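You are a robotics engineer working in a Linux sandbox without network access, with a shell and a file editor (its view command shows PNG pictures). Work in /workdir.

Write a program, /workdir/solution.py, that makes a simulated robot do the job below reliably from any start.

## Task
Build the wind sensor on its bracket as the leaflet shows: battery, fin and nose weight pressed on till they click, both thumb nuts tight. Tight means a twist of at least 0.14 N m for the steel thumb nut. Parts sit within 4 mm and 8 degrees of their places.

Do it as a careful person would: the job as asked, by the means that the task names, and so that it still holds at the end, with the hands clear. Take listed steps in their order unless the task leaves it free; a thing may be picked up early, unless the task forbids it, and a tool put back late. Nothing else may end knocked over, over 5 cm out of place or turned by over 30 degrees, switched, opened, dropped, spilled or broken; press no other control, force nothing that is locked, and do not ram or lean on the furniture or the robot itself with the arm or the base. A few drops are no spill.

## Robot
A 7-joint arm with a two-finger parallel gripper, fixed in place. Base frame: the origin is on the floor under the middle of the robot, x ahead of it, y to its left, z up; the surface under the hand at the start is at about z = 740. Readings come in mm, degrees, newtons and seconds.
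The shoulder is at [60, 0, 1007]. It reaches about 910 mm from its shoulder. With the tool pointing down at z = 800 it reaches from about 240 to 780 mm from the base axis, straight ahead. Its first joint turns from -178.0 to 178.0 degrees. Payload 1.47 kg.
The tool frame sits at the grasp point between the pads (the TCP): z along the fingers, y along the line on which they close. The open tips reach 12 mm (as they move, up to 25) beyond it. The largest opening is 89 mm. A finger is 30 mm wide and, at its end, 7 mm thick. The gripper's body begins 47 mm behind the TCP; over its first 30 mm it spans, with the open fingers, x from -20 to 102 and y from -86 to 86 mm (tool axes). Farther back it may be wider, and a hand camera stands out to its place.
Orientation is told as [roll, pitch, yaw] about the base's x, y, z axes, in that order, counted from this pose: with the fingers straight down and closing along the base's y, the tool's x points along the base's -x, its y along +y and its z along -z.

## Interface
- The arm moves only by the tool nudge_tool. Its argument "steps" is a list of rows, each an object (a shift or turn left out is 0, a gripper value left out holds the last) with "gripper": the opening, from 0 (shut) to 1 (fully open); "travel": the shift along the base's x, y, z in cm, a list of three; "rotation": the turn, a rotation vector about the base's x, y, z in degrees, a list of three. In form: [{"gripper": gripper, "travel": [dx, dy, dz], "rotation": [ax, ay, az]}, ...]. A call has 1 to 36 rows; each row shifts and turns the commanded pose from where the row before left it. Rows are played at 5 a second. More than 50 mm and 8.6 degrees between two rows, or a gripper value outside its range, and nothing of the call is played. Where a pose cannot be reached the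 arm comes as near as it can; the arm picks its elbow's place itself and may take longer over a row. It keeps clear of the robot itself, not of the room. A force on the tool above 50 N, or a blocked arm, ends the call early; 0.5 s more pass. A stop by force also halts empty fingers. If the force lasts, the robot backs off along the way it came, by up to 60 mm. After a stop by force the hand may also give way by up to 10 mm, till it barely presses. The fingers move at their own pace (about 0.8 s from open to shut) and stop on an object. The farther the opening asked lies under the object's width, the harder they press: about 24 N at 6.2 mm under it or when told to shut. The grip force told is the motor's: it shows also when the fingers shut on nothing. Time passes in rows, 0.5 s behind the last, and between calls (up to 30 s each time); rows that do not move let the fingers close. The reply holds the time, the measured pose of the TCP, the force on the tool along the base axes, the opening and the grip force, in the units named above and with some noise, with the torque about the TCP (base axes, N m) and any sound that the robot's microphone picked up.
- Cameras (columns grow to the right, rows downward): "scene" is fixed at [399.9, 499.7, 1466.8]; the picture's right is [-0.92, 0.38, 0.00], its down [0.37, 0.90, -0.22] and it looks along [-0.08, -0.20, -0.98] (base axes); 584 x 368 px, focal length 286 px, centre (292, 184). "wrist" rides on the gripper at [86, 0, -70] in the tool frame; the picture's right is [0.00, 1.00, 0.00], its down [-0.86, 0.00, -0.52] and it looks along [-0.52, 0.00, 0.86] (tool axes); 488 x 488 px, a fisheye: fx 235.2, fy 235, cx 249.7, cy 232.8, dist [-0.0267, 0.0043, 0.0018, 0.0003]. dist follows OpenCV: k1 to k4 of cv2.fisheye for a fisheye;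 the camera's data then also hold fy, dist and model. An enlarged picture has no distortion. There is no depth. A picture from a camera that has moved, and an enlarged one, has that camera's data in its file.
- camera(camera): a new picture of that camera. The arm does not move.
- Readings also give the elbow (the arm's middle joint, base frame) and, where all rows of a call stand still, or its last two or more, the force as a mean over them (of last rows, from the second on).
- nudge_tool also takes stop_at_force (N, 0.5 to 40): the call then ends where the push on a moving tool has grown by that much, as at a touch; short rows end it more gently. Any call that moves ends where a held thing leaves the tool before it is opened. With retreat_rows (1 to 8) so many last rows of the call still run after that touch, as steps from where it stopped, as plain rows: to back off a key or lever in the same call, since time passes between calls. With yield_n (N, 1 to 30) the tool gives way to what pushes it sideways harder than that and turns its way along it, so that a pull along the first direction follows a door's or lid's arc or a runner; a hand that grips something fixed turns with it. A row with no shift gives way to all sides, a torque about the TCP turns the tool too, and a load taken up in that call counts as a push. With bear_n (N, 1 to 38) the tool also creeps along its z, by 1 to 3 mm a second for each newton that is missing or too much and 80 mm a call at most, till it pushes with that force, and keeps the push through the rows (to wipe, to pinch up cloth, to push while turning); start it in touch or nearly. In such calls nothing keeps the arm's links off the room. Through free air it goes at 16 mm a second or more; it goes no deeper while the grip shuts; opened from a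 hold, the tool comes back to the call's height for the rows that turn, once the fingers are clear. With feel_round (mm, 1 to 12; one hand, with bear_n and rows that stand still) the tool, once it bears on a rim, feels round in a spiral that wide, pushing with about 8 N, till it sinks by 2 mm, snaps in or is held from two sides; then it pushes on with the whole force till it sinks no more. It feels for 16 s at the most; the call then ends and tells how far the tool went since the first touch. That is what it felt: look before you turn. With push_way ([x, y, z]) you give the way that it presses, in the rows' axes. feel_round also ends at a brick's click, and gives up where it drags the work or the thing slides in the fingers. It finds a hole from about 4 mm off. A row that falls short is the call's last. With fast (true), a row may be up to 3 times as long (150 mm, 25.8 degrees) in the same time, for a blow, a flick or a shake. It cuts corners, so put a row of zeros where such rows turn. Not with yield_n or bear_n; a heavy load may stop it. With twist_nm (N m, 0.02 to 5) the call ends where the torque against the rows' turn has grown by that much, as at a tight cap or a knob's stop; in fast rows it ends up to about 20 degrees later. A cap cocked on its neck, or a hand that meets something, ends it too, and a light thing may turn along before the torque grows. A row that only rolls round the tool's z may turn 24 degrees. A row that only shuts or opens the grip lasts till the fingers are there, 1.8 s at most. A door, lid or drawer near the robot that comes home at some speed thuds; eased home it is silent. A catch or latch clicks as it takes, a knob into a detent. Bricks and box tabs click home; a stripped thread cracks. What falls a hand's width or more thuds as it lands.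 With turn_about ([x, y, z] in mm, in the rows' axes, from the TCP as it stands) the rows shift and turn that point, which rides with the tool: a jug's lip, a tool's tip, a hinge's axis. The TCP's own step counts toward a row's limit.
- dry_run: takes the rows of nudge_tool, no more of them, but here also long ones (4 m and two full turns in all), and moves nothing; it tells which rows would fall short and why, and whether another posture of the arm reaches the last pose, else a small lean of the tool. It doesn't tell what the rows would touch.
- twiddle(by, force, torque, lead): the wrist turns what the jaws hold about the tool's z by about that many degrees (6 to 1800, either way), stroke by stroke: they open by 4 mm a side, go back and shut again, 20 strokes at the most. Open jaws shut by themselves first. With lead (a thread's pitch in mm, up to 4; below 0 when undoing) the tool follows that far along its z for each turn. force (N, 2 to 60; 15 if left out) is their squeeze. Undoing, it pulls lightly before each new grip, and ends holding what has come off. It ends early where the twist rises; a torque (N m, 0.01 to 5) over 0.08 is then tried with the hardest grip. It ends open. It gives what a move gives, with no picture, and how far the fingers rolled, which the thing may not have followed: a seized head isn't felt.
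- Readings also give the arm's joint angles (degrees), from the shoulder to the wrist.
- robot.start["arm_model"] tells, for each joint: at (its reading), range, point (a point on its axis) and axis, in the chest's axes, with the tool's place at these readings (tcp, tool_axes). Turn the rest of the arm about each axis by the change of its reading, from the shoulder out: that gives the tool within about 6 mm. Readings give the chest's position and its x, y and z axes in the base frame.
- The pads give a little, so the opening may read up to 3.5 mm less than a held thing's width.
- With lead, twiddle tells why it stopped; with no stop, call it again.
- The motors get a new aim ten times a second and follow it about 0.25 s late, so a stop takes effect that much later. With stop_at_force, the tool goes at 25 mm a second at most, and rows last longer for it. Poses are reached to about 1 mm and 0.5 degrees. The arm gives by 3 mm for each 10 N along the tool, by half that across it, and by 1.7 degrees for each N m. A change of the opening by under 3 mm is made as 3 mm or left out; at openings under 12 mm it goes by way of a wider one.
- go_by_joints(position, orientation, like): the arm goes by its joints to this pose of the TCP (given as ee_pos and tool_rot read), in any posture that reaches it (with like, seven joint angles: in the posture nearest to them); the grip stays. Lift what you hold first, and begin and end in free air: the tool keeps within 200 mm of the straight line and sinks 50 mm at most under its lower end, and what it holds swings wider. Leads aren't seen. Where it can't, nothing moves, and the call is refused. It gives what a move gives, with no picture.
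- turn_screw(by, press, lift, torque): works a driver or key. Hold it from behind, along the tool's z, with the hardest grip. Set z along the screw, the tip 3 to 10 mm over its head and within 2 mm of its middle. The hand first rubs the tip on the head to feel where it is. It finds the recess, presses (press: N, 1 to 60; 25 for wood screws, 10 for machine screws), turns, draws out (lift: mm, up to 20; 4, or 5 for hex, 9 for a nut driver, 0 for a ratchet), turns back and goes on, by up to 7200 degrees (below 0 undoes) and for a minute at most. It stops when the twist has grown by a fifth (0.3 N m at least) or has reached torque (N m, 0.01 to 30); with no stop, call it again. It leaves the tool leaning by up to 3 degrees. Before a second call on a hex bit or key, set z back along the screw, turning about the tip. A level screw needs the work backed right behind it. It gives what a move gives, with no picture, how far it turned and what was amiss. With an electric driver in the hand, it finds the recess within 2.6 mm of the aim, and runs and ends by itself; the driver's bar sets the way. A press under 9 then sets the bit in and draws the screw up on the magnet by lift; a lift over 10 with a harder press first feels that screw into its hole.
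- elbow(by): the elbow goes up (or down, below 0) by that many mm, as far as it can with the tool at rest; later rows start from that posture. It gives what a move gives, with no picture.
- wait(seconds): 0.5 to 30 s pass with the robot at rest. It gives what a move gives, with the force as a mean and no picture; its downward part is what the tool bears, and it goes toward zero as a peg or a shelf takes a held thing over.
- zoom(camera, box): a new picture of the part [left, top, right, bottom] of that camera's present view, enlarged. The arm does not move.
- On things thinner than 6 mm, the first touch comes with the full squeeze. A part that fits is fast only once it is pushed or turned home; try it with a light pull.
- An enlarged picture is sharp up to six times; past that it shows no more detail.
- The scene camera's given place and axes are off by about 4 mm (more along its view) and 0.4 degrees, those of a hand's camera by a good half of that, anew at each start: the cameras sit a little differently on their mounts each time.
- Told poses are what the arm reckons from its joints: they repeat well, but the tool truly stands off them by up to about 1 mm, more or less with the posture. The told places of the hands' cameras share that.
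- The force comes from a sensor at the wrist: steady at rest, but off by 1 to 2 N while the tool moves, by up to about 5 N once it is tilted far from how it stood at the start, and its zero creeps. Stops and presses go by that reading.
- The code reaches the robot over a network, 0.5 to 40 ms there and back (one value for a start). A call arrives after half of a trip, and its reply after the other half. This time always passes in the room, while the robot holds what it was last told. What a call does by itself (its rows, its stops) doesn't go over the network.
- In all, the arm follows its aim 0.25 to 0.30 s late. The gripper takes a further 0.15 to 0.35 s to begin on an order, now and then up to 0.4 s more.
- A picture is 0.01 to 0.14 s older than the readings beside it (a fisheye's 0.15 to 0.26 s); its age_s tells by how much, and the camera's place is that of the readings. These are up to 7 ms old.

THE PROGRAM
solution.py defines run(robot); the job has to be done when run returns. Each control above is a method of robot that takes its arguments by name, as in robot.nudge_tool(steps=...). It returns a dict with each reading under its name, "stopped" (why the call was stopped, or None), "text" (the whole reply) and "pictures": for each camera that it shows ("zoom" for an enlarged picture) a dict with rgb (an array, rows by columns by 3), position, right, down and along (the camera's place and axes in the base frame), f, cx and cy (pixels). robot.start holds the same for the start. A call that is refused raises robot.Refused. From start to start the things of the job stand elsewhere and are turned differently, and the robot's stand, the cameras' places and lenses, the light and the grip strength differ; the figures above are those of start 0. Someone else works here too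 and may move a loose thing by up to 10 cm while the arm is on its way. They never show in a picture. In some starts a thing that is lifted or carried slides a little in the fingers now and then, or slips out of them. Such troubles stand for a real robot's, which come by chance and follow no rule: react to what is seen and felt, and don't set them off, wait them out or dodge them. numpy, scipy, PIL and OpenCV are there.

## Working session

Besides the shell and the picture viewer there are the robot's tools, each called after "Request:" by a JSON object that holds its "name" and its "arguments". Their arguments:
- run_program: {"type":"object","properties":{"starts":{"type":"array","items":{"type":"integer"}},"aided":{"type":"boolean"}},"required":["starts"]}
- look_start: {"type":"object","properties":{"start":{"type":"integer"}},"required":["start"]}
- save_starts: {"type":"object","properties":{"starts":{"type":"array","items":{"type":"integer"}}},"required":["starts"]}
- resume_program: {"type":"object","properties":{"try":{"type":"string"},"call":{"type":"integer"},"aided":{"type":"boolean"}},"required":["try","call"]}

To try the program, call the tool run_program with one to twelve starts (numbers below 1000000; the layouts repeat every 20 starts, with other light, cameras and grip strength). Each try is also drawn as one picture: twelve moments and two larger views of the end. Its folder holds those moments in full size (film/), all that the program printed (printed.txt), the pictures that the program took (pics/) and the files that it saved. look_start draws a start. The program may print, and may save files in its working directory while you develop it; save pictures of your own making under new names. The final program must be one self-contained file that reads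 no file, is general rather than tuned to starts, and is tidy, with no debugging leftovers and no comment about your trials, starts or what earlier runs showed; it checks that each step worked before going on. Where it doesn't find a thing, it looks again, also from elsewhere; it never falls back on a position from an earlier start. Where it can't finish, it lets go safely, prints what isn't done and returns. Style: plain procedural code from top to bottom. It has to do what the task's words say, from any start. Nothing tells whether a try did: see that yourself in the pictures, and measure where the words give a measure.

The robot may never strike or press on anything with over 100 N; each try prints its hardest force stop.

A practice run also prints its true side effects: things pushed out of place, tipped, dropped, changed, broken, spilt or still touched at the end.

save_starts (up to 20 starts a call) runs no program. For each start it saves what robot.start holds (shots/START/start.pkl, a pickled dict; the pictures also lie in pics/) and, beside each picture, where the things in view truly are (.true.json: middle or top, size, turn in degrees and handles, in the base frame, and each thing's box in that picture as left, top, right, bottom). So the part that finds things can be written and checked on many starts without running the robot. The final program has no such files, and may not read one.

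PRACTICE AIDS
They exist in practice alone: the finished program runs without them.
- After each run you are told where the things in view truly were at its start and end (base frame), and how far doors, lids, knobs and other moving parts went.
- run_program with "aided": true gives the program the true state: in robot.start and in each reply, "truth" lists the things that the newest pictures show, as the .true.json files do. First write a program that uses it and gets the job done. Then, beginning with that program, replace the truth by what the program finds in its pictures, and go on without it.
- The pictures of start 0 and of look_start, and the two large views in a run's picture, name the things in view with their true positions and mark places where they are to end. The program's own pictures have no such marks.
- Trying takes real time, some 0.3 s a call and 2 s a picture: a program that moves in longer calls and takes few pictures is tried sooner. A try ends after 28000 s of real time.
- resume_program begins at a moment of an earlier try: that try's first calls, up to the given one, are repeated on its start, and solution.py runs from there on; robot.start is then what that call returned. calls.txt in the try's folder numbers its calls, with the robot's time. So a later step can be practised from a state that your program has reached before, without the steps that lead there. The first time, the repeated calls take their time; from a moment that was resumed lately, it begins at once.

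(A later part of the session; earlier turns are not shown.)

View /workdir/pics/m1.png

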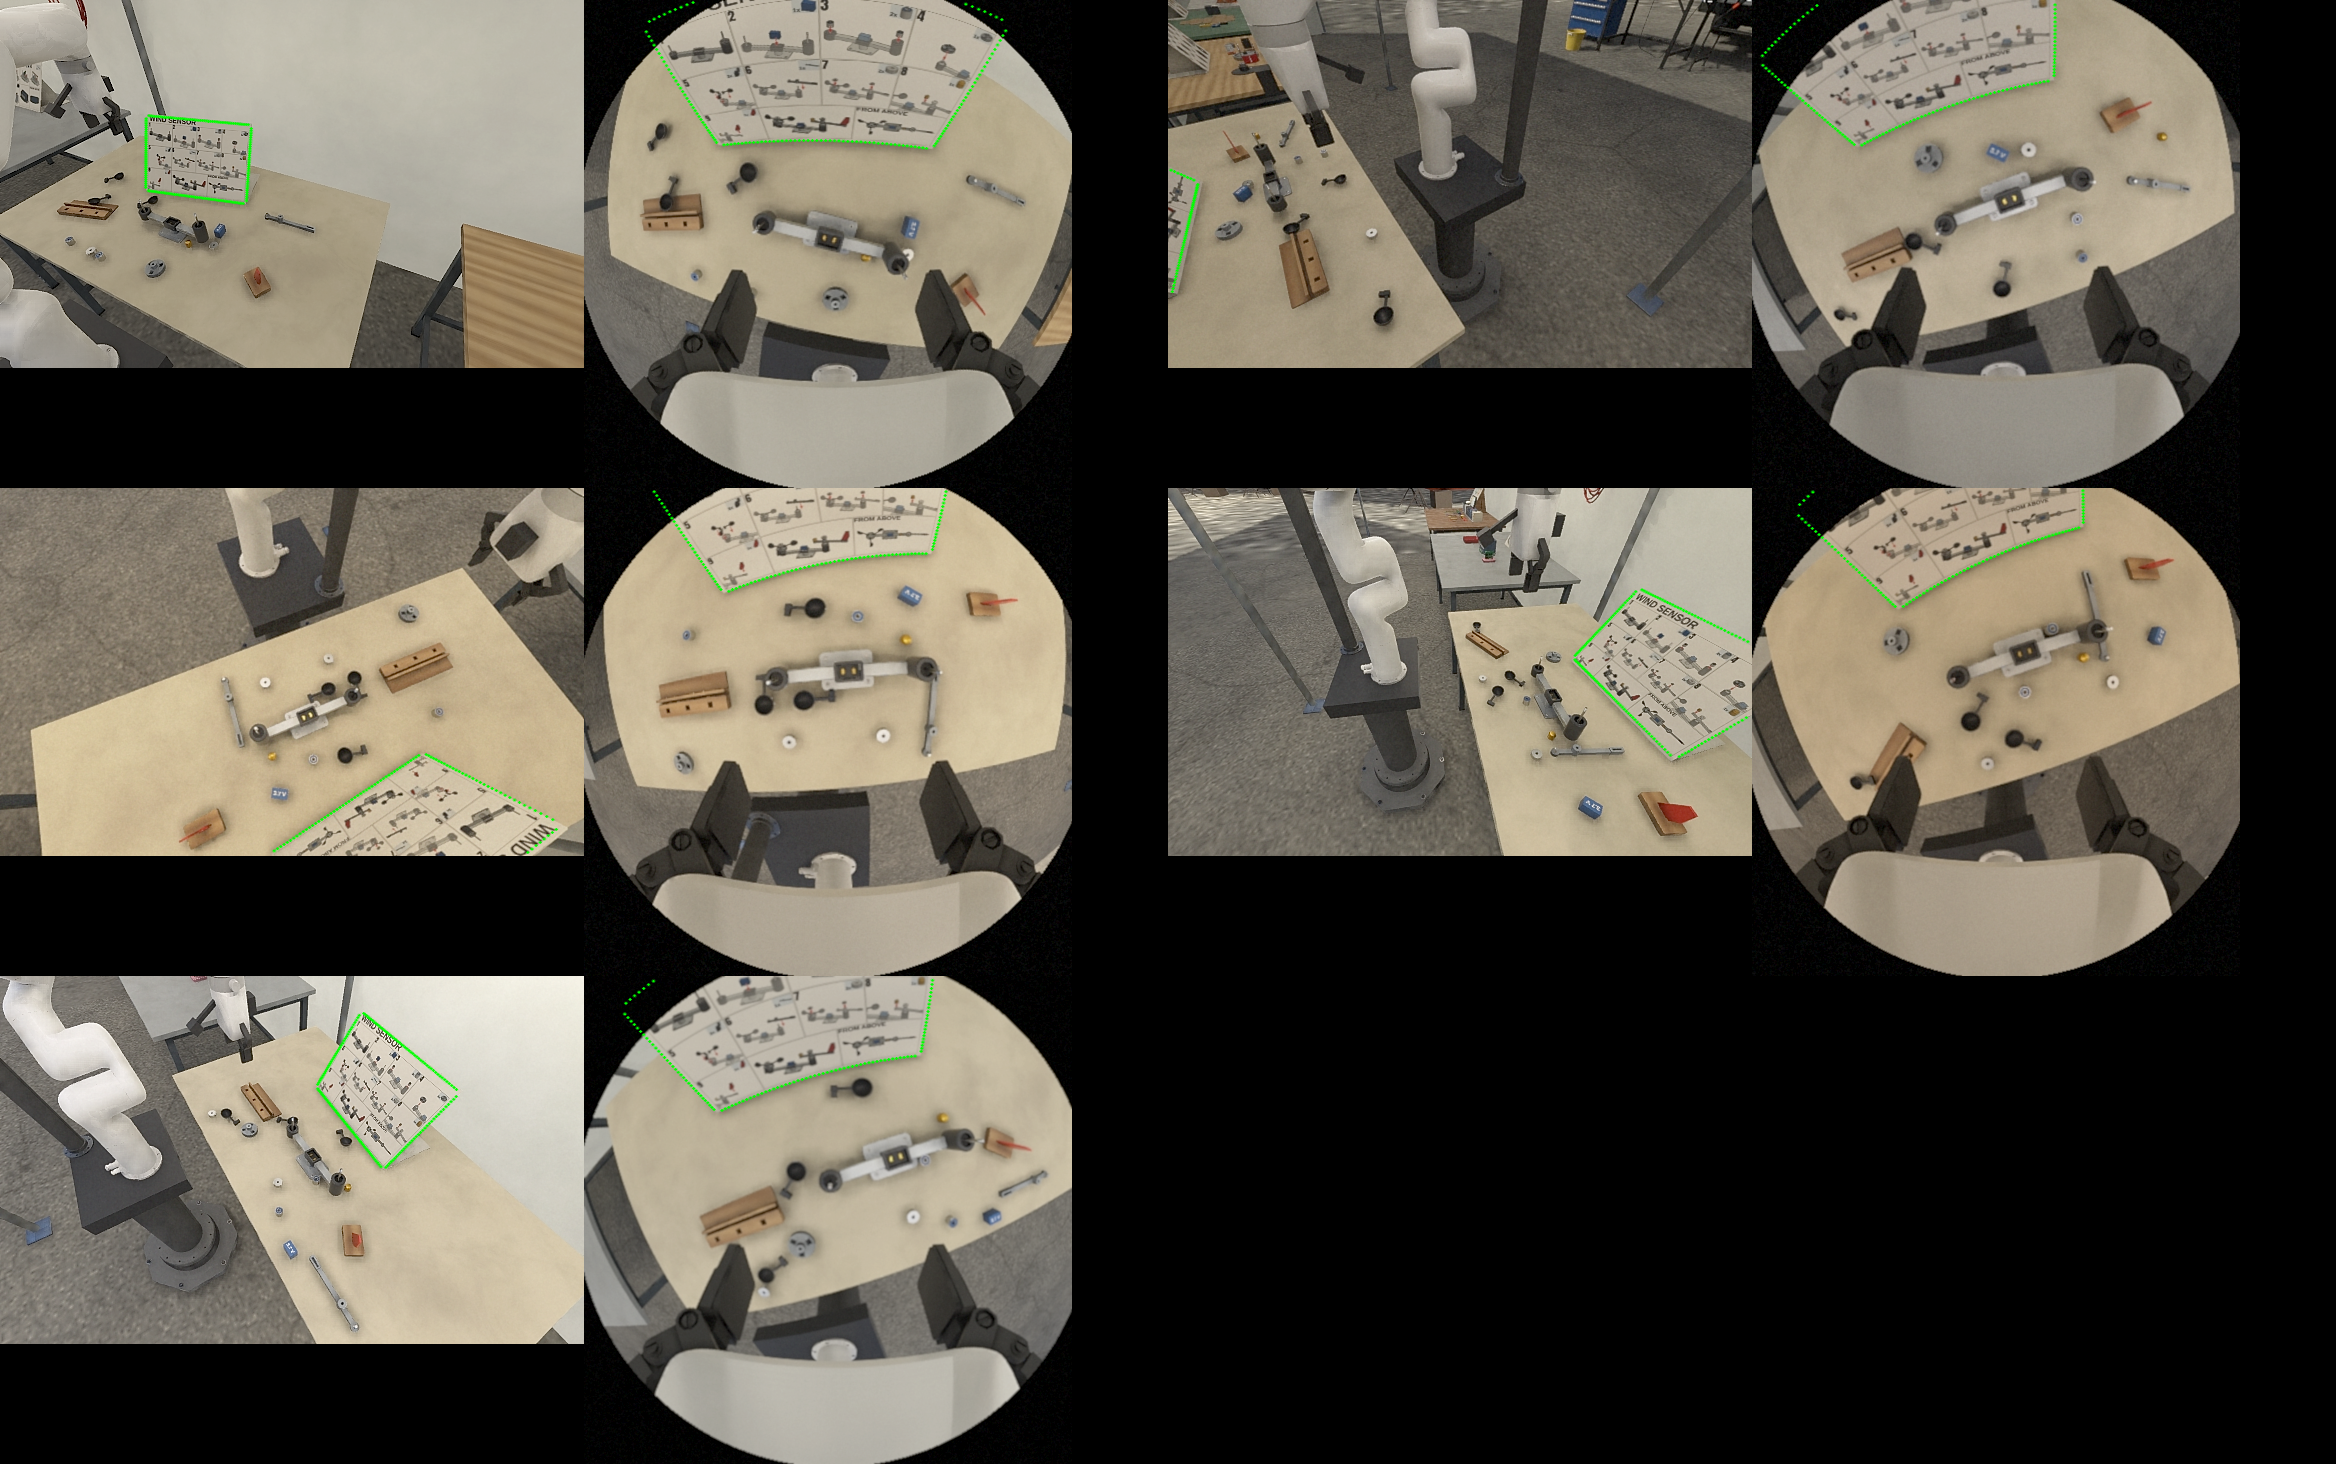

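```bash
cd /workdir; ls dev; wc -l dev/*.py; cat dev/build.sh
```

```text
a_geom.py
b_models.py
base.py
build.sh
c_fit.py
cal0.pkl
d_arm.py
dbg.py
dv.py
e1.py
e10.py
e2.py
e3.py
e4.py
e5.py
e6.py
e7.py
e8.py
e9.py
e_hand.py
f_find.py
gr.py
lay.py
mont.py
obs7.pkl
off.py
p7.pkl
pf.py
sv.py
t1.py
t10.py
t11.py
t12.py
t13.py
t14.py
t15.py
t16.py
t17.py
t18.py
t19.py
t2.py
t20.py
t3.py
t4.py
t5.py
t6.py
t7.py
t8.py
t9.py
tri.py
   181 dev/a_geom.py
   100 dev/b_models.py
    58 dev/base.py
   151 dev/c_fit.py
   301 dev/d_arm.py
    47 dev/dbg.py
   104 dev/dv.py
    21 dev/e1.py
    11 dev/e10.py
    23 dev/e2.py
    50 dev/e3.py
    58 dev/e4.py
    52 dev/e5.py
    11 dev/e6.py
    20 dev/e7.py
    12 dev/e8.py
    27 dev/e9.py
   152 dev/e_hand.py
    31 dev/f_find.py
    21 dev/gr.py
    25 dev/lay.py
     9 dev/mont.py
    22 dev/off.py
    34 dev/pf.py
    16 dev/sv.py
     8 dev/t1.py
     6 dev/t10.py
    32 dev/t11.py
    24 dev/t12.py
    16 dev/t13.py
     8 dev/t14.py
    22 dev/t15.py
    12 dev/t16.py
    10 dev/t17.py
     6 dev/t18.py
    16 dev/t19.py
    13 dev/t2.py
    14 dev/t20.py
    12 dev/t3.py
     3 dev/t4.py
    24 dev/t5.py
    12 dev/t6.py
    24 dev/t7.py
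    20 dev/t8.py
     7 dev/t9.py
    21 dev/tri.py
  1847 total
#!/bin/bash
cd /workdir/dev
for f in $(ls [a-m]_*.py) dbg.py "$@"; do grep -v '^from [a-m]_[a-z]* import \*' $f; echo; echo; done > ../solution.py
python3 -m py_compile ../solution.py
```

```bash
cd /workdir/dev; cat a_geom.py b_models.py
```

```text
"""Builds the wind sensor on its bracket, step by step as the leaflet shows.

Lengths are in mm and angles in degrees. A pose is a 4 x 4 matrix in the base frame.
Things are found by fitting edge models to the hand camera's pictures; every part is
measured again in the hand before it is fitted, and checked once it is in place.
"""
import itertools
from types import SimpleNamespace

import cv2
import numpy as np
from scipy import ndimage
from scipy.spatial.distance import cdist
from scipy.spatial.transform import Rotation

TABLE = 740.0
UP = np.array([0.0, 0.0, 1.0])


# ---------------------------------------------------------------- poses

def shift(x=0.0, y=0.0, z=0.0):
    T = np.eye(4)
    T[:3, 3] = x, y, z
    return T


def turn(x=0.0, y=0.0, z=0.0):
    """The pose that turns by this rotation vector."""
    T = np.eye(4)
    T[:3, :3] = Rotation.from_rotvec([x, y, z], degrees=True).as_matrix()
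    return T


def nudged(T, v):
    """T shifted by v[:3] and turned by v[3:], both in its own axes."""
    return T @ shift(*v[:3]) @ turn(*v[3:])


def inverse(T):
    return np.linalg.inv(T)


def apply(T, points):
    return np.asarray(points, float) @ T[:3, :3].T + T[:3, 3]


def rotvec(R):
    return Rotation.from_matrix(R[:3, :3]).as_rotvec(degrees=True)


def offset(A, B):
    """How B stands to A: shift and turn in A's axes."""
    D = inverse(A) @ B
    return np.r_[D[:3, 3], rotvec(D)]


def norm(v):
    return np.linalg.norm(v, axis=-1)


def unit(v):
    v = np.asarray(v, float)
    return v / (norm(v)[..., None] + 1e-12)


def wrap(angle, period=360.0):
    return (angle + period / 2) % period - period / 2


def heading(v):
    return np.degrees(np.arctan2(v[1], v[0]))


def yaw_of(T):
    return heading(T[:3, 0])


def lean_of(T):
    return np.degrees(np.arccos(np.clip(T[2, 2], -1, 1)))


def upright(point, yaw=0.0):
    return shift(*point) @ turn(z=yaw)


# ---------------------------------------------------------------- solids and edges

def box(x0, x1, y0, y1, z0, z1):
    """A solid is a box, cut down to a cylinder or a ball where round_in marks axes."""
    return SimpleNamespace(lo=np.array([x0, y0, z0], float), hi=np.array([x1, y1, z1], float),
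                           centre=np.zeros(3), round_in=np.zeros(3), radius=0.0)


def cylinder(radius, z0, z1, x=0.0):
    solid = box(x - radius, x + radius, -radius, radius, z0, z1)
    solid.centre, solid.round_in, solid.radius = np.array([x, 0.0, 0.0]), np.array([1.0, 1, 0]), radius
    return solid


def depth_in(solids, points):
    """How deep the points lie inside the solids (negative: their distance from them)."""
    best = np.full(points.shape[:-1], -np.inf)
    for s in solids:
        out = np.maximum(s.lo - points, points - s.hi)
        if s.radius:
            radial = norm((points - s.centre) * s.round_in) - s.radius
            out[..., 0] = radial
            if not s.round_in[2]:
                out[..., 1] = radial.clip(max=0)
        best = np.maximum(best, -norm(out.clip(min=0)) - out.max(-1).clip(max=0))
    return best


def hidden_by(solids, points, eye, slack=0.35):
    """Which points the solids hide from the eye."""
    ray = eye - points
    length = norm(ray)
    ray = unit(ray) + 1e-9
    hidden = np.zeros(len(points), bool)
    for s in solids:
        a, b = (s.lo + slack - points) / ray, (s.hi - slack - points) / ray
        near, far = np.minimum(a, b).max(1), np.maximum(a, b).min(1)
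        if s.radius:
            p, d = (points - s.centre) * s.round_in, ray * s.round_in
            dd, pd = (d * d).sum(1), (p * d).sum(1)
            root = np.sqrt((pd ** 2 - dd * ((p * p).sum(1) - (s.radius - slack) ** 2)).clip(min=0))
            near, far = np.maximum(near, (-pd - root) / dd), np.minimum(far, (-pd + root) / dd)
        hidden |= (far > near.clip(min=0) + 1e-6) & (near < length)
    return hidden


def line(a, b, step=1.5):
    """An edge is rows of a point and its tangent."""
    a, b = np.array(a, float), np.array(b, float)
    n = max(2, int(norm(b - a) / step))
    along = (np.arange(n)[:, None] + 0.5) / n
    return np.c_[a + (b - a) * along, np.tile(unit(b - a), (n, 1))]


def outline(corners, trim=0.0, step=1.5):
    corners = np.array(corners, float)
    pairs = zip(corners, np.roll(corners, -1, 0))
    return np.vstack([line(a + unit(b - a) * trim, b - unit(b - a) * trim, step) for a, b in pairs])


def rectangle(x0, x1, y0, y1, z, trim=0.5, step=1.5):
    return outline([(x0, y0, z), (x1, y0, z), (x1, y1, z), (x0, y1, z)], trim, step)


def uprights(x0, x1, y0, y1, z0, z1, step=1.5):
    return np.vstack([line((x, y, z0), (x, y, z1), step) for x in (x0, x1) for y in (y0, y1)])


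def box_edges(x0, x1, y0, y1, z0, z1, trim=1.0, step=1.5):
    return np.vstack([rectangle(x0, x1, y0, y1, z0, trim, step), rectangle(x0, x1, y0, y1, z1, trim, step),
                      uprights(x0, x1, y0, y1, z0 + trim, z1 - trim, step)])


def circle(radius, z, x=0.0, y=0.0):
    a = np.linspace(0, 2 * np.pi, int(12 + 3.2 * radius), endpoint=False)
    return np.c_[x + radius * np.cos(a), y + radius * np.sin(a), z + 0 * a, -np.sin(a), np.cos(a), 0 * a]


def moved_edge(T, edge):
    return np.c_[apply(T, edge[:, :3]), edge[:, 3:] @ T[:3, :3].T]


def silhouette(solid, eye):
    """The edge along which a round solid turns away from the eye."""
    to_eye = (eye - solid.centre) * solid.round_in
    ratio = min(solid.radius / (norm(to_eye) + 1e-9), 1.0)
    facing, spread = unit(to_eye), np.sqrt(1 - ratio ** 2)
    if solid.round_in[2]:
        u = unit(np.cross(facing, [1.0, 0.01, 0.02]))
        ring = np.eye(4)
        ring[:3] = np.c_[u, np.cross(facing, u), facing, solid.centre + facing * solid.radius * ratio]
        edge = moved_edge(ring, circle(solid.radius * spread, 0))
        return edge[((edge[:, :3] > solid.lo) & (edge[:, :3] < solid.hi - [0, 1, 0])).all(1)]
    feet = [solid.centre + solid.radius * (facing * ratio + side * spread * np.cross(UP, facing)) for side in (-1, 1)]
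    return np.vstack([line(f + UP * (solid.lo[2] + 1), f + UP * (solid.hi[2] - 1.5)) for f in feet])
from a_geom import *
# ---------------------------------------------------------------- the things

def skin(solids, step):
    """Points all over the surfaces of the solids."""
    points = []
    for s in solids:
        axes = [np.linspace(a, b, int(np.ceil((b - a) / step)) + 1) for a, b in zip(s.lo, s.hi)]
        grid = np.stack(np.meshgrid(*axes), -1).reshape(-1, 3)
        grid = grid[((grid == s.lo) | (grid == s.hi)).any(1)]
        if s.radius:
            out = (grid - s.centre) * s.round_in
            grid = grid - out * (1 - s.radius / (norm(out) + 1e-9)).clip(min=0)[:, None]
        points.append(grid)
    return np.vstack(points)


def thing(solids, edges, rounds=(), step=3.5, symmetry=360, **more):
    """A model: its solids, its sharp edges, and the round solids whose silhouettes show."""
    return SimpleNamespace(solids=list(solids), edges=list(edges), rounds=list(rounds),
                           skin=skin(solids, step), symmetry=symmetry, **more)


def frame_of(x, y, hole_x, hole_y, z0, z1, at=0.0):
    """Four walls round a rectangular hole."""
    return [box(at - x, at + x, -y, -hole_y, z0, z1), box(at - x, at + x, hole_y, y, z0, z1),
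            box(at - x, at - hole_x, -y, y, z0, z1), box(at + hole_x, at + x, -y, y, z0, z1)]


POSTS = [cylinder(19.95, 26, 55, -120), cylinder(19.95, 26, 89, 120),
         cylinder(2.87, 56, 105.5, -120), cylinder(2.87, 90, 139.5, 120)]
BRACKET = thing(
    [box(-48, 48, -35, 35, 0, 6), cylinder(14, 6, 26), box(-102, 102, -10, 10, 26, 42), box(-23, 23, -16, 16, 26, 42)]
    + frame_of(23.3, 16.3, 19.4, 12.4, 42, 55) + POSTS,
    [rectangle(-11.1, -6.9, -4.1, 4.1, 42.05, step=0.7), rectangle(6.9, 11.1, -4.1, 4.1, 42.05, step=0.7),
     circle(2, 105.8, -120), circle(2, 139.8, 120), circle(12.54, 55.9, -120), circle(12.54, 89.9, 120),
     circle(19.97, 54.3, -120), circle(19.97, 88.3, 120), rectangle(-19.5, 19.5, -12.5, 12.5, 56),
     rectangle(-23.3, 23.3, -16.3, 16.3, 54.5, 4), rectangle(-47.7, 47.7, -34.7, 34.7, 5.7, 9, 3),
     circle(20, 26, -120), circle(20, 26, 120)], POSTS)


def round_thing(steps, circles, symmetry=0, **more):
    """A turned part: (radius, foot, top) of each step, and (radius, height) of each circular edge."""
    solids = [cylinder(*step) for step in steps]
    return thing(solids, [circle(*c) for c in circles], solids, symmetry=symmetry, **more)


BATTERY = thing([box(-18, 18, -11, 11, 0, 32)], [box_edges(-17.8, 17.8, -10.8, 10.8, 0.2, 31.9, 1.5)], symmetry=180)
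BEARING = round_thing([(11, 0, 21.2)], [(8.92, 22.05), (5.6, 22.05), (3.33, 21), (10.97, 21.3), (11, 0.45)])
NUT = round_thing([(13.9, 4, 15)], [(12.92, 16), (3.92, 16), (3.3, 15.3), (13.7, 4)])
NUT.solids.append(cylinder(8, 0, 4))
NOSE = round_thing([(10, 0, 18)], [(7, 22), (9.9, 0.3)])
NOSE.solids.append(cylinder(7, 18, 22))

SOCKETS = [turn(z=angle) @ shift(18.4, 0, 14) for angle in (30, 150, 270)]
SOCKET_MOUTH = [rectangle(-6.23, 6.23, -6.23, 6.23, 0, step=1), rectangle(-5.2, 5.2, -5.2, 5.2, -1, step=1)]
HUB = round_thing([(27.95, 0, 13.2), (9, 14, 27.9)], [(27.94, 13.2), (27.94, 0), (8.98, 27.45), (3.8, 28), (9, 14)], 120)
HUB.edges += [moved_edge(socket, edge) for socket in SOCKETS for edge in SOCKET_MOUTH]

VANE_ROUNDS = [cylinder(9.9, 0, 28), cylinder(9.9, 0, 11.8, -51), cylinder(4, 12, 23, -51)]
VANE = thing(VANE_ROUNDS + [box(-42, 94, -5.8, 5.8, 0, 11.8), box(93.6, 128.7, -6.9, 6.9, 0, 15.3)],
             [circle(9.93, 27.8), circle(3.1, 27.7), circle(9.9, 11.8, -51), circle(2.8, 24.1, -51), circle(9.9, 0.2, -51),
              rectangle(99, 124.7, -2.2, 2.2, 15.5, step=1), box_edges(93.6, 128.7, -6.9, 6.9, 0.2, 15.5, 2)]
             + [line((a, y, z), (b, y, z), 2.5) for y in (-5.8, 5.8) for z in (0.2, 11.8) for a, b in ((-42, -10), (10, 93))],
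             VANE_ROUNDS)

FIN_OUTLINE = [(-18, 0), (18, 0), (30, 27), (30, 72), (12, 72)]
FIN = thing([box(-12, 12, -2, 2, -12, 0)] + [box(-18 + (z + 6) / 2.4, min(30, 18 + (z + 6) / 2.25), -2, 2, z, z + 12) for z in range(0, 72, 12)],
            [outline([(x, y, z) for x, z in FIN_OUTLINE], 1) for y in (-2, 2)])
FIN_STAND = thing([box(-40, 40, -25, 25, 0, 17)], [rectangle(-39.8, 39.8, -24.8, 24.8, z, 5, 2.5) for z in (0.3, 16.8)])

BOWL = box(31.65, 71.65, -2.84, 17.16, -13.15, 26.85)
BOWL.centre, BOWL.round_in, BOWL.radius = np.array([51.65, -2.84, 6.85]), np.ones(3), 19.82
RIM = shift(*BOWL.centre) @ turn(x=90)
CUP = thing([box(-5.9, 5.9, -5.9, 5.9, 0, 13.2), box(-5, 5, -5, 5, -10.8, 0), box(6, 33, -2.5, 2.5, 4, 9.8), BOWL],
            [box_edges(-5.76, 5.76, -5.83, 5.83, 0.1, 13.12, step=1), uprights(-5, 5, -5, 5, -8.5, -0.5, 1),
             rectangle(-3.8, 3.8, -3.8, 3.8, -10.87, step=1), rectangle(-5, 5, -5, 5, -9.7, step=1),
             moved_edge(RIM, circle(20, 0)), moved_edge(RIM, circle(18.33, 0))]
            + [line((7, y, z), (31, y, z)) for y in (-2.5, 2.5) for z in (4, 9.8)], [BOWL])
CUP_STAND = thing([box(-95, 95, -38, 38, 0, 5), box(-95, 95, -38, -8, 0, 20), box(-95, 95, -1, 5, 0, 23.5)],
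                  [rectangle(-95, 95, -38, 38, 0.3, 5, 4), rectangle(-95, 95, -38, -8, 20, 5, 4), rectangle(-95, 95, -1, 5, 23.5, 1, 4)]
                  + [moved_edge(shift(x, -23, 20), SOCKET_MOUTH[0]) for x in (-65, -5, 55)], step=5)

LEAFLET = thing([box(-210, 210, -96, 96, 0, 10)] + [box(-210, 210, -100 + 19.3 * k, 96, 0, 26.5 * (k + 1)) for k in range(10)], [], step=20)


def tip_of(opening):
    """How far the fingertips reach beyond the TCP: they swing on links."""
    return np.sqrt(55.0 ** 2 - (opening / 2 - 9) ** 2) - 29.6


def hand_solids(opening):
    tip, half = tip_of(opening), opening / 2
    solids = [box(-27, 27, -52, 52, -100, -47), box(-37, 37, -52, 52, -190, -100), box(70, 108, -17, 17, -100, -64),
              box(30, 80, -7, 7, -125, -85), box(-56, -30, -19, 19, -122, -81)]
    for x, y0, y1, z0, z1 in ((15, half, half + 6.5, tip - 40, tip), (8.5, half + 6, half + 13.5, tip - 42, tip - 9),
                              (15, half + 2, half + 19, tip - 53, tip - 39), (15, half / 2, half + 30, -60, tip - 52),
                              (8, half, 53 + 0.39 * opening, -90, -34 - 0.2 * opening)):
        solids += [box(-x, x, y0, y1, z0, z1), box(-x, x, -y1, -y0, z0, z1)]
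    return solids
```

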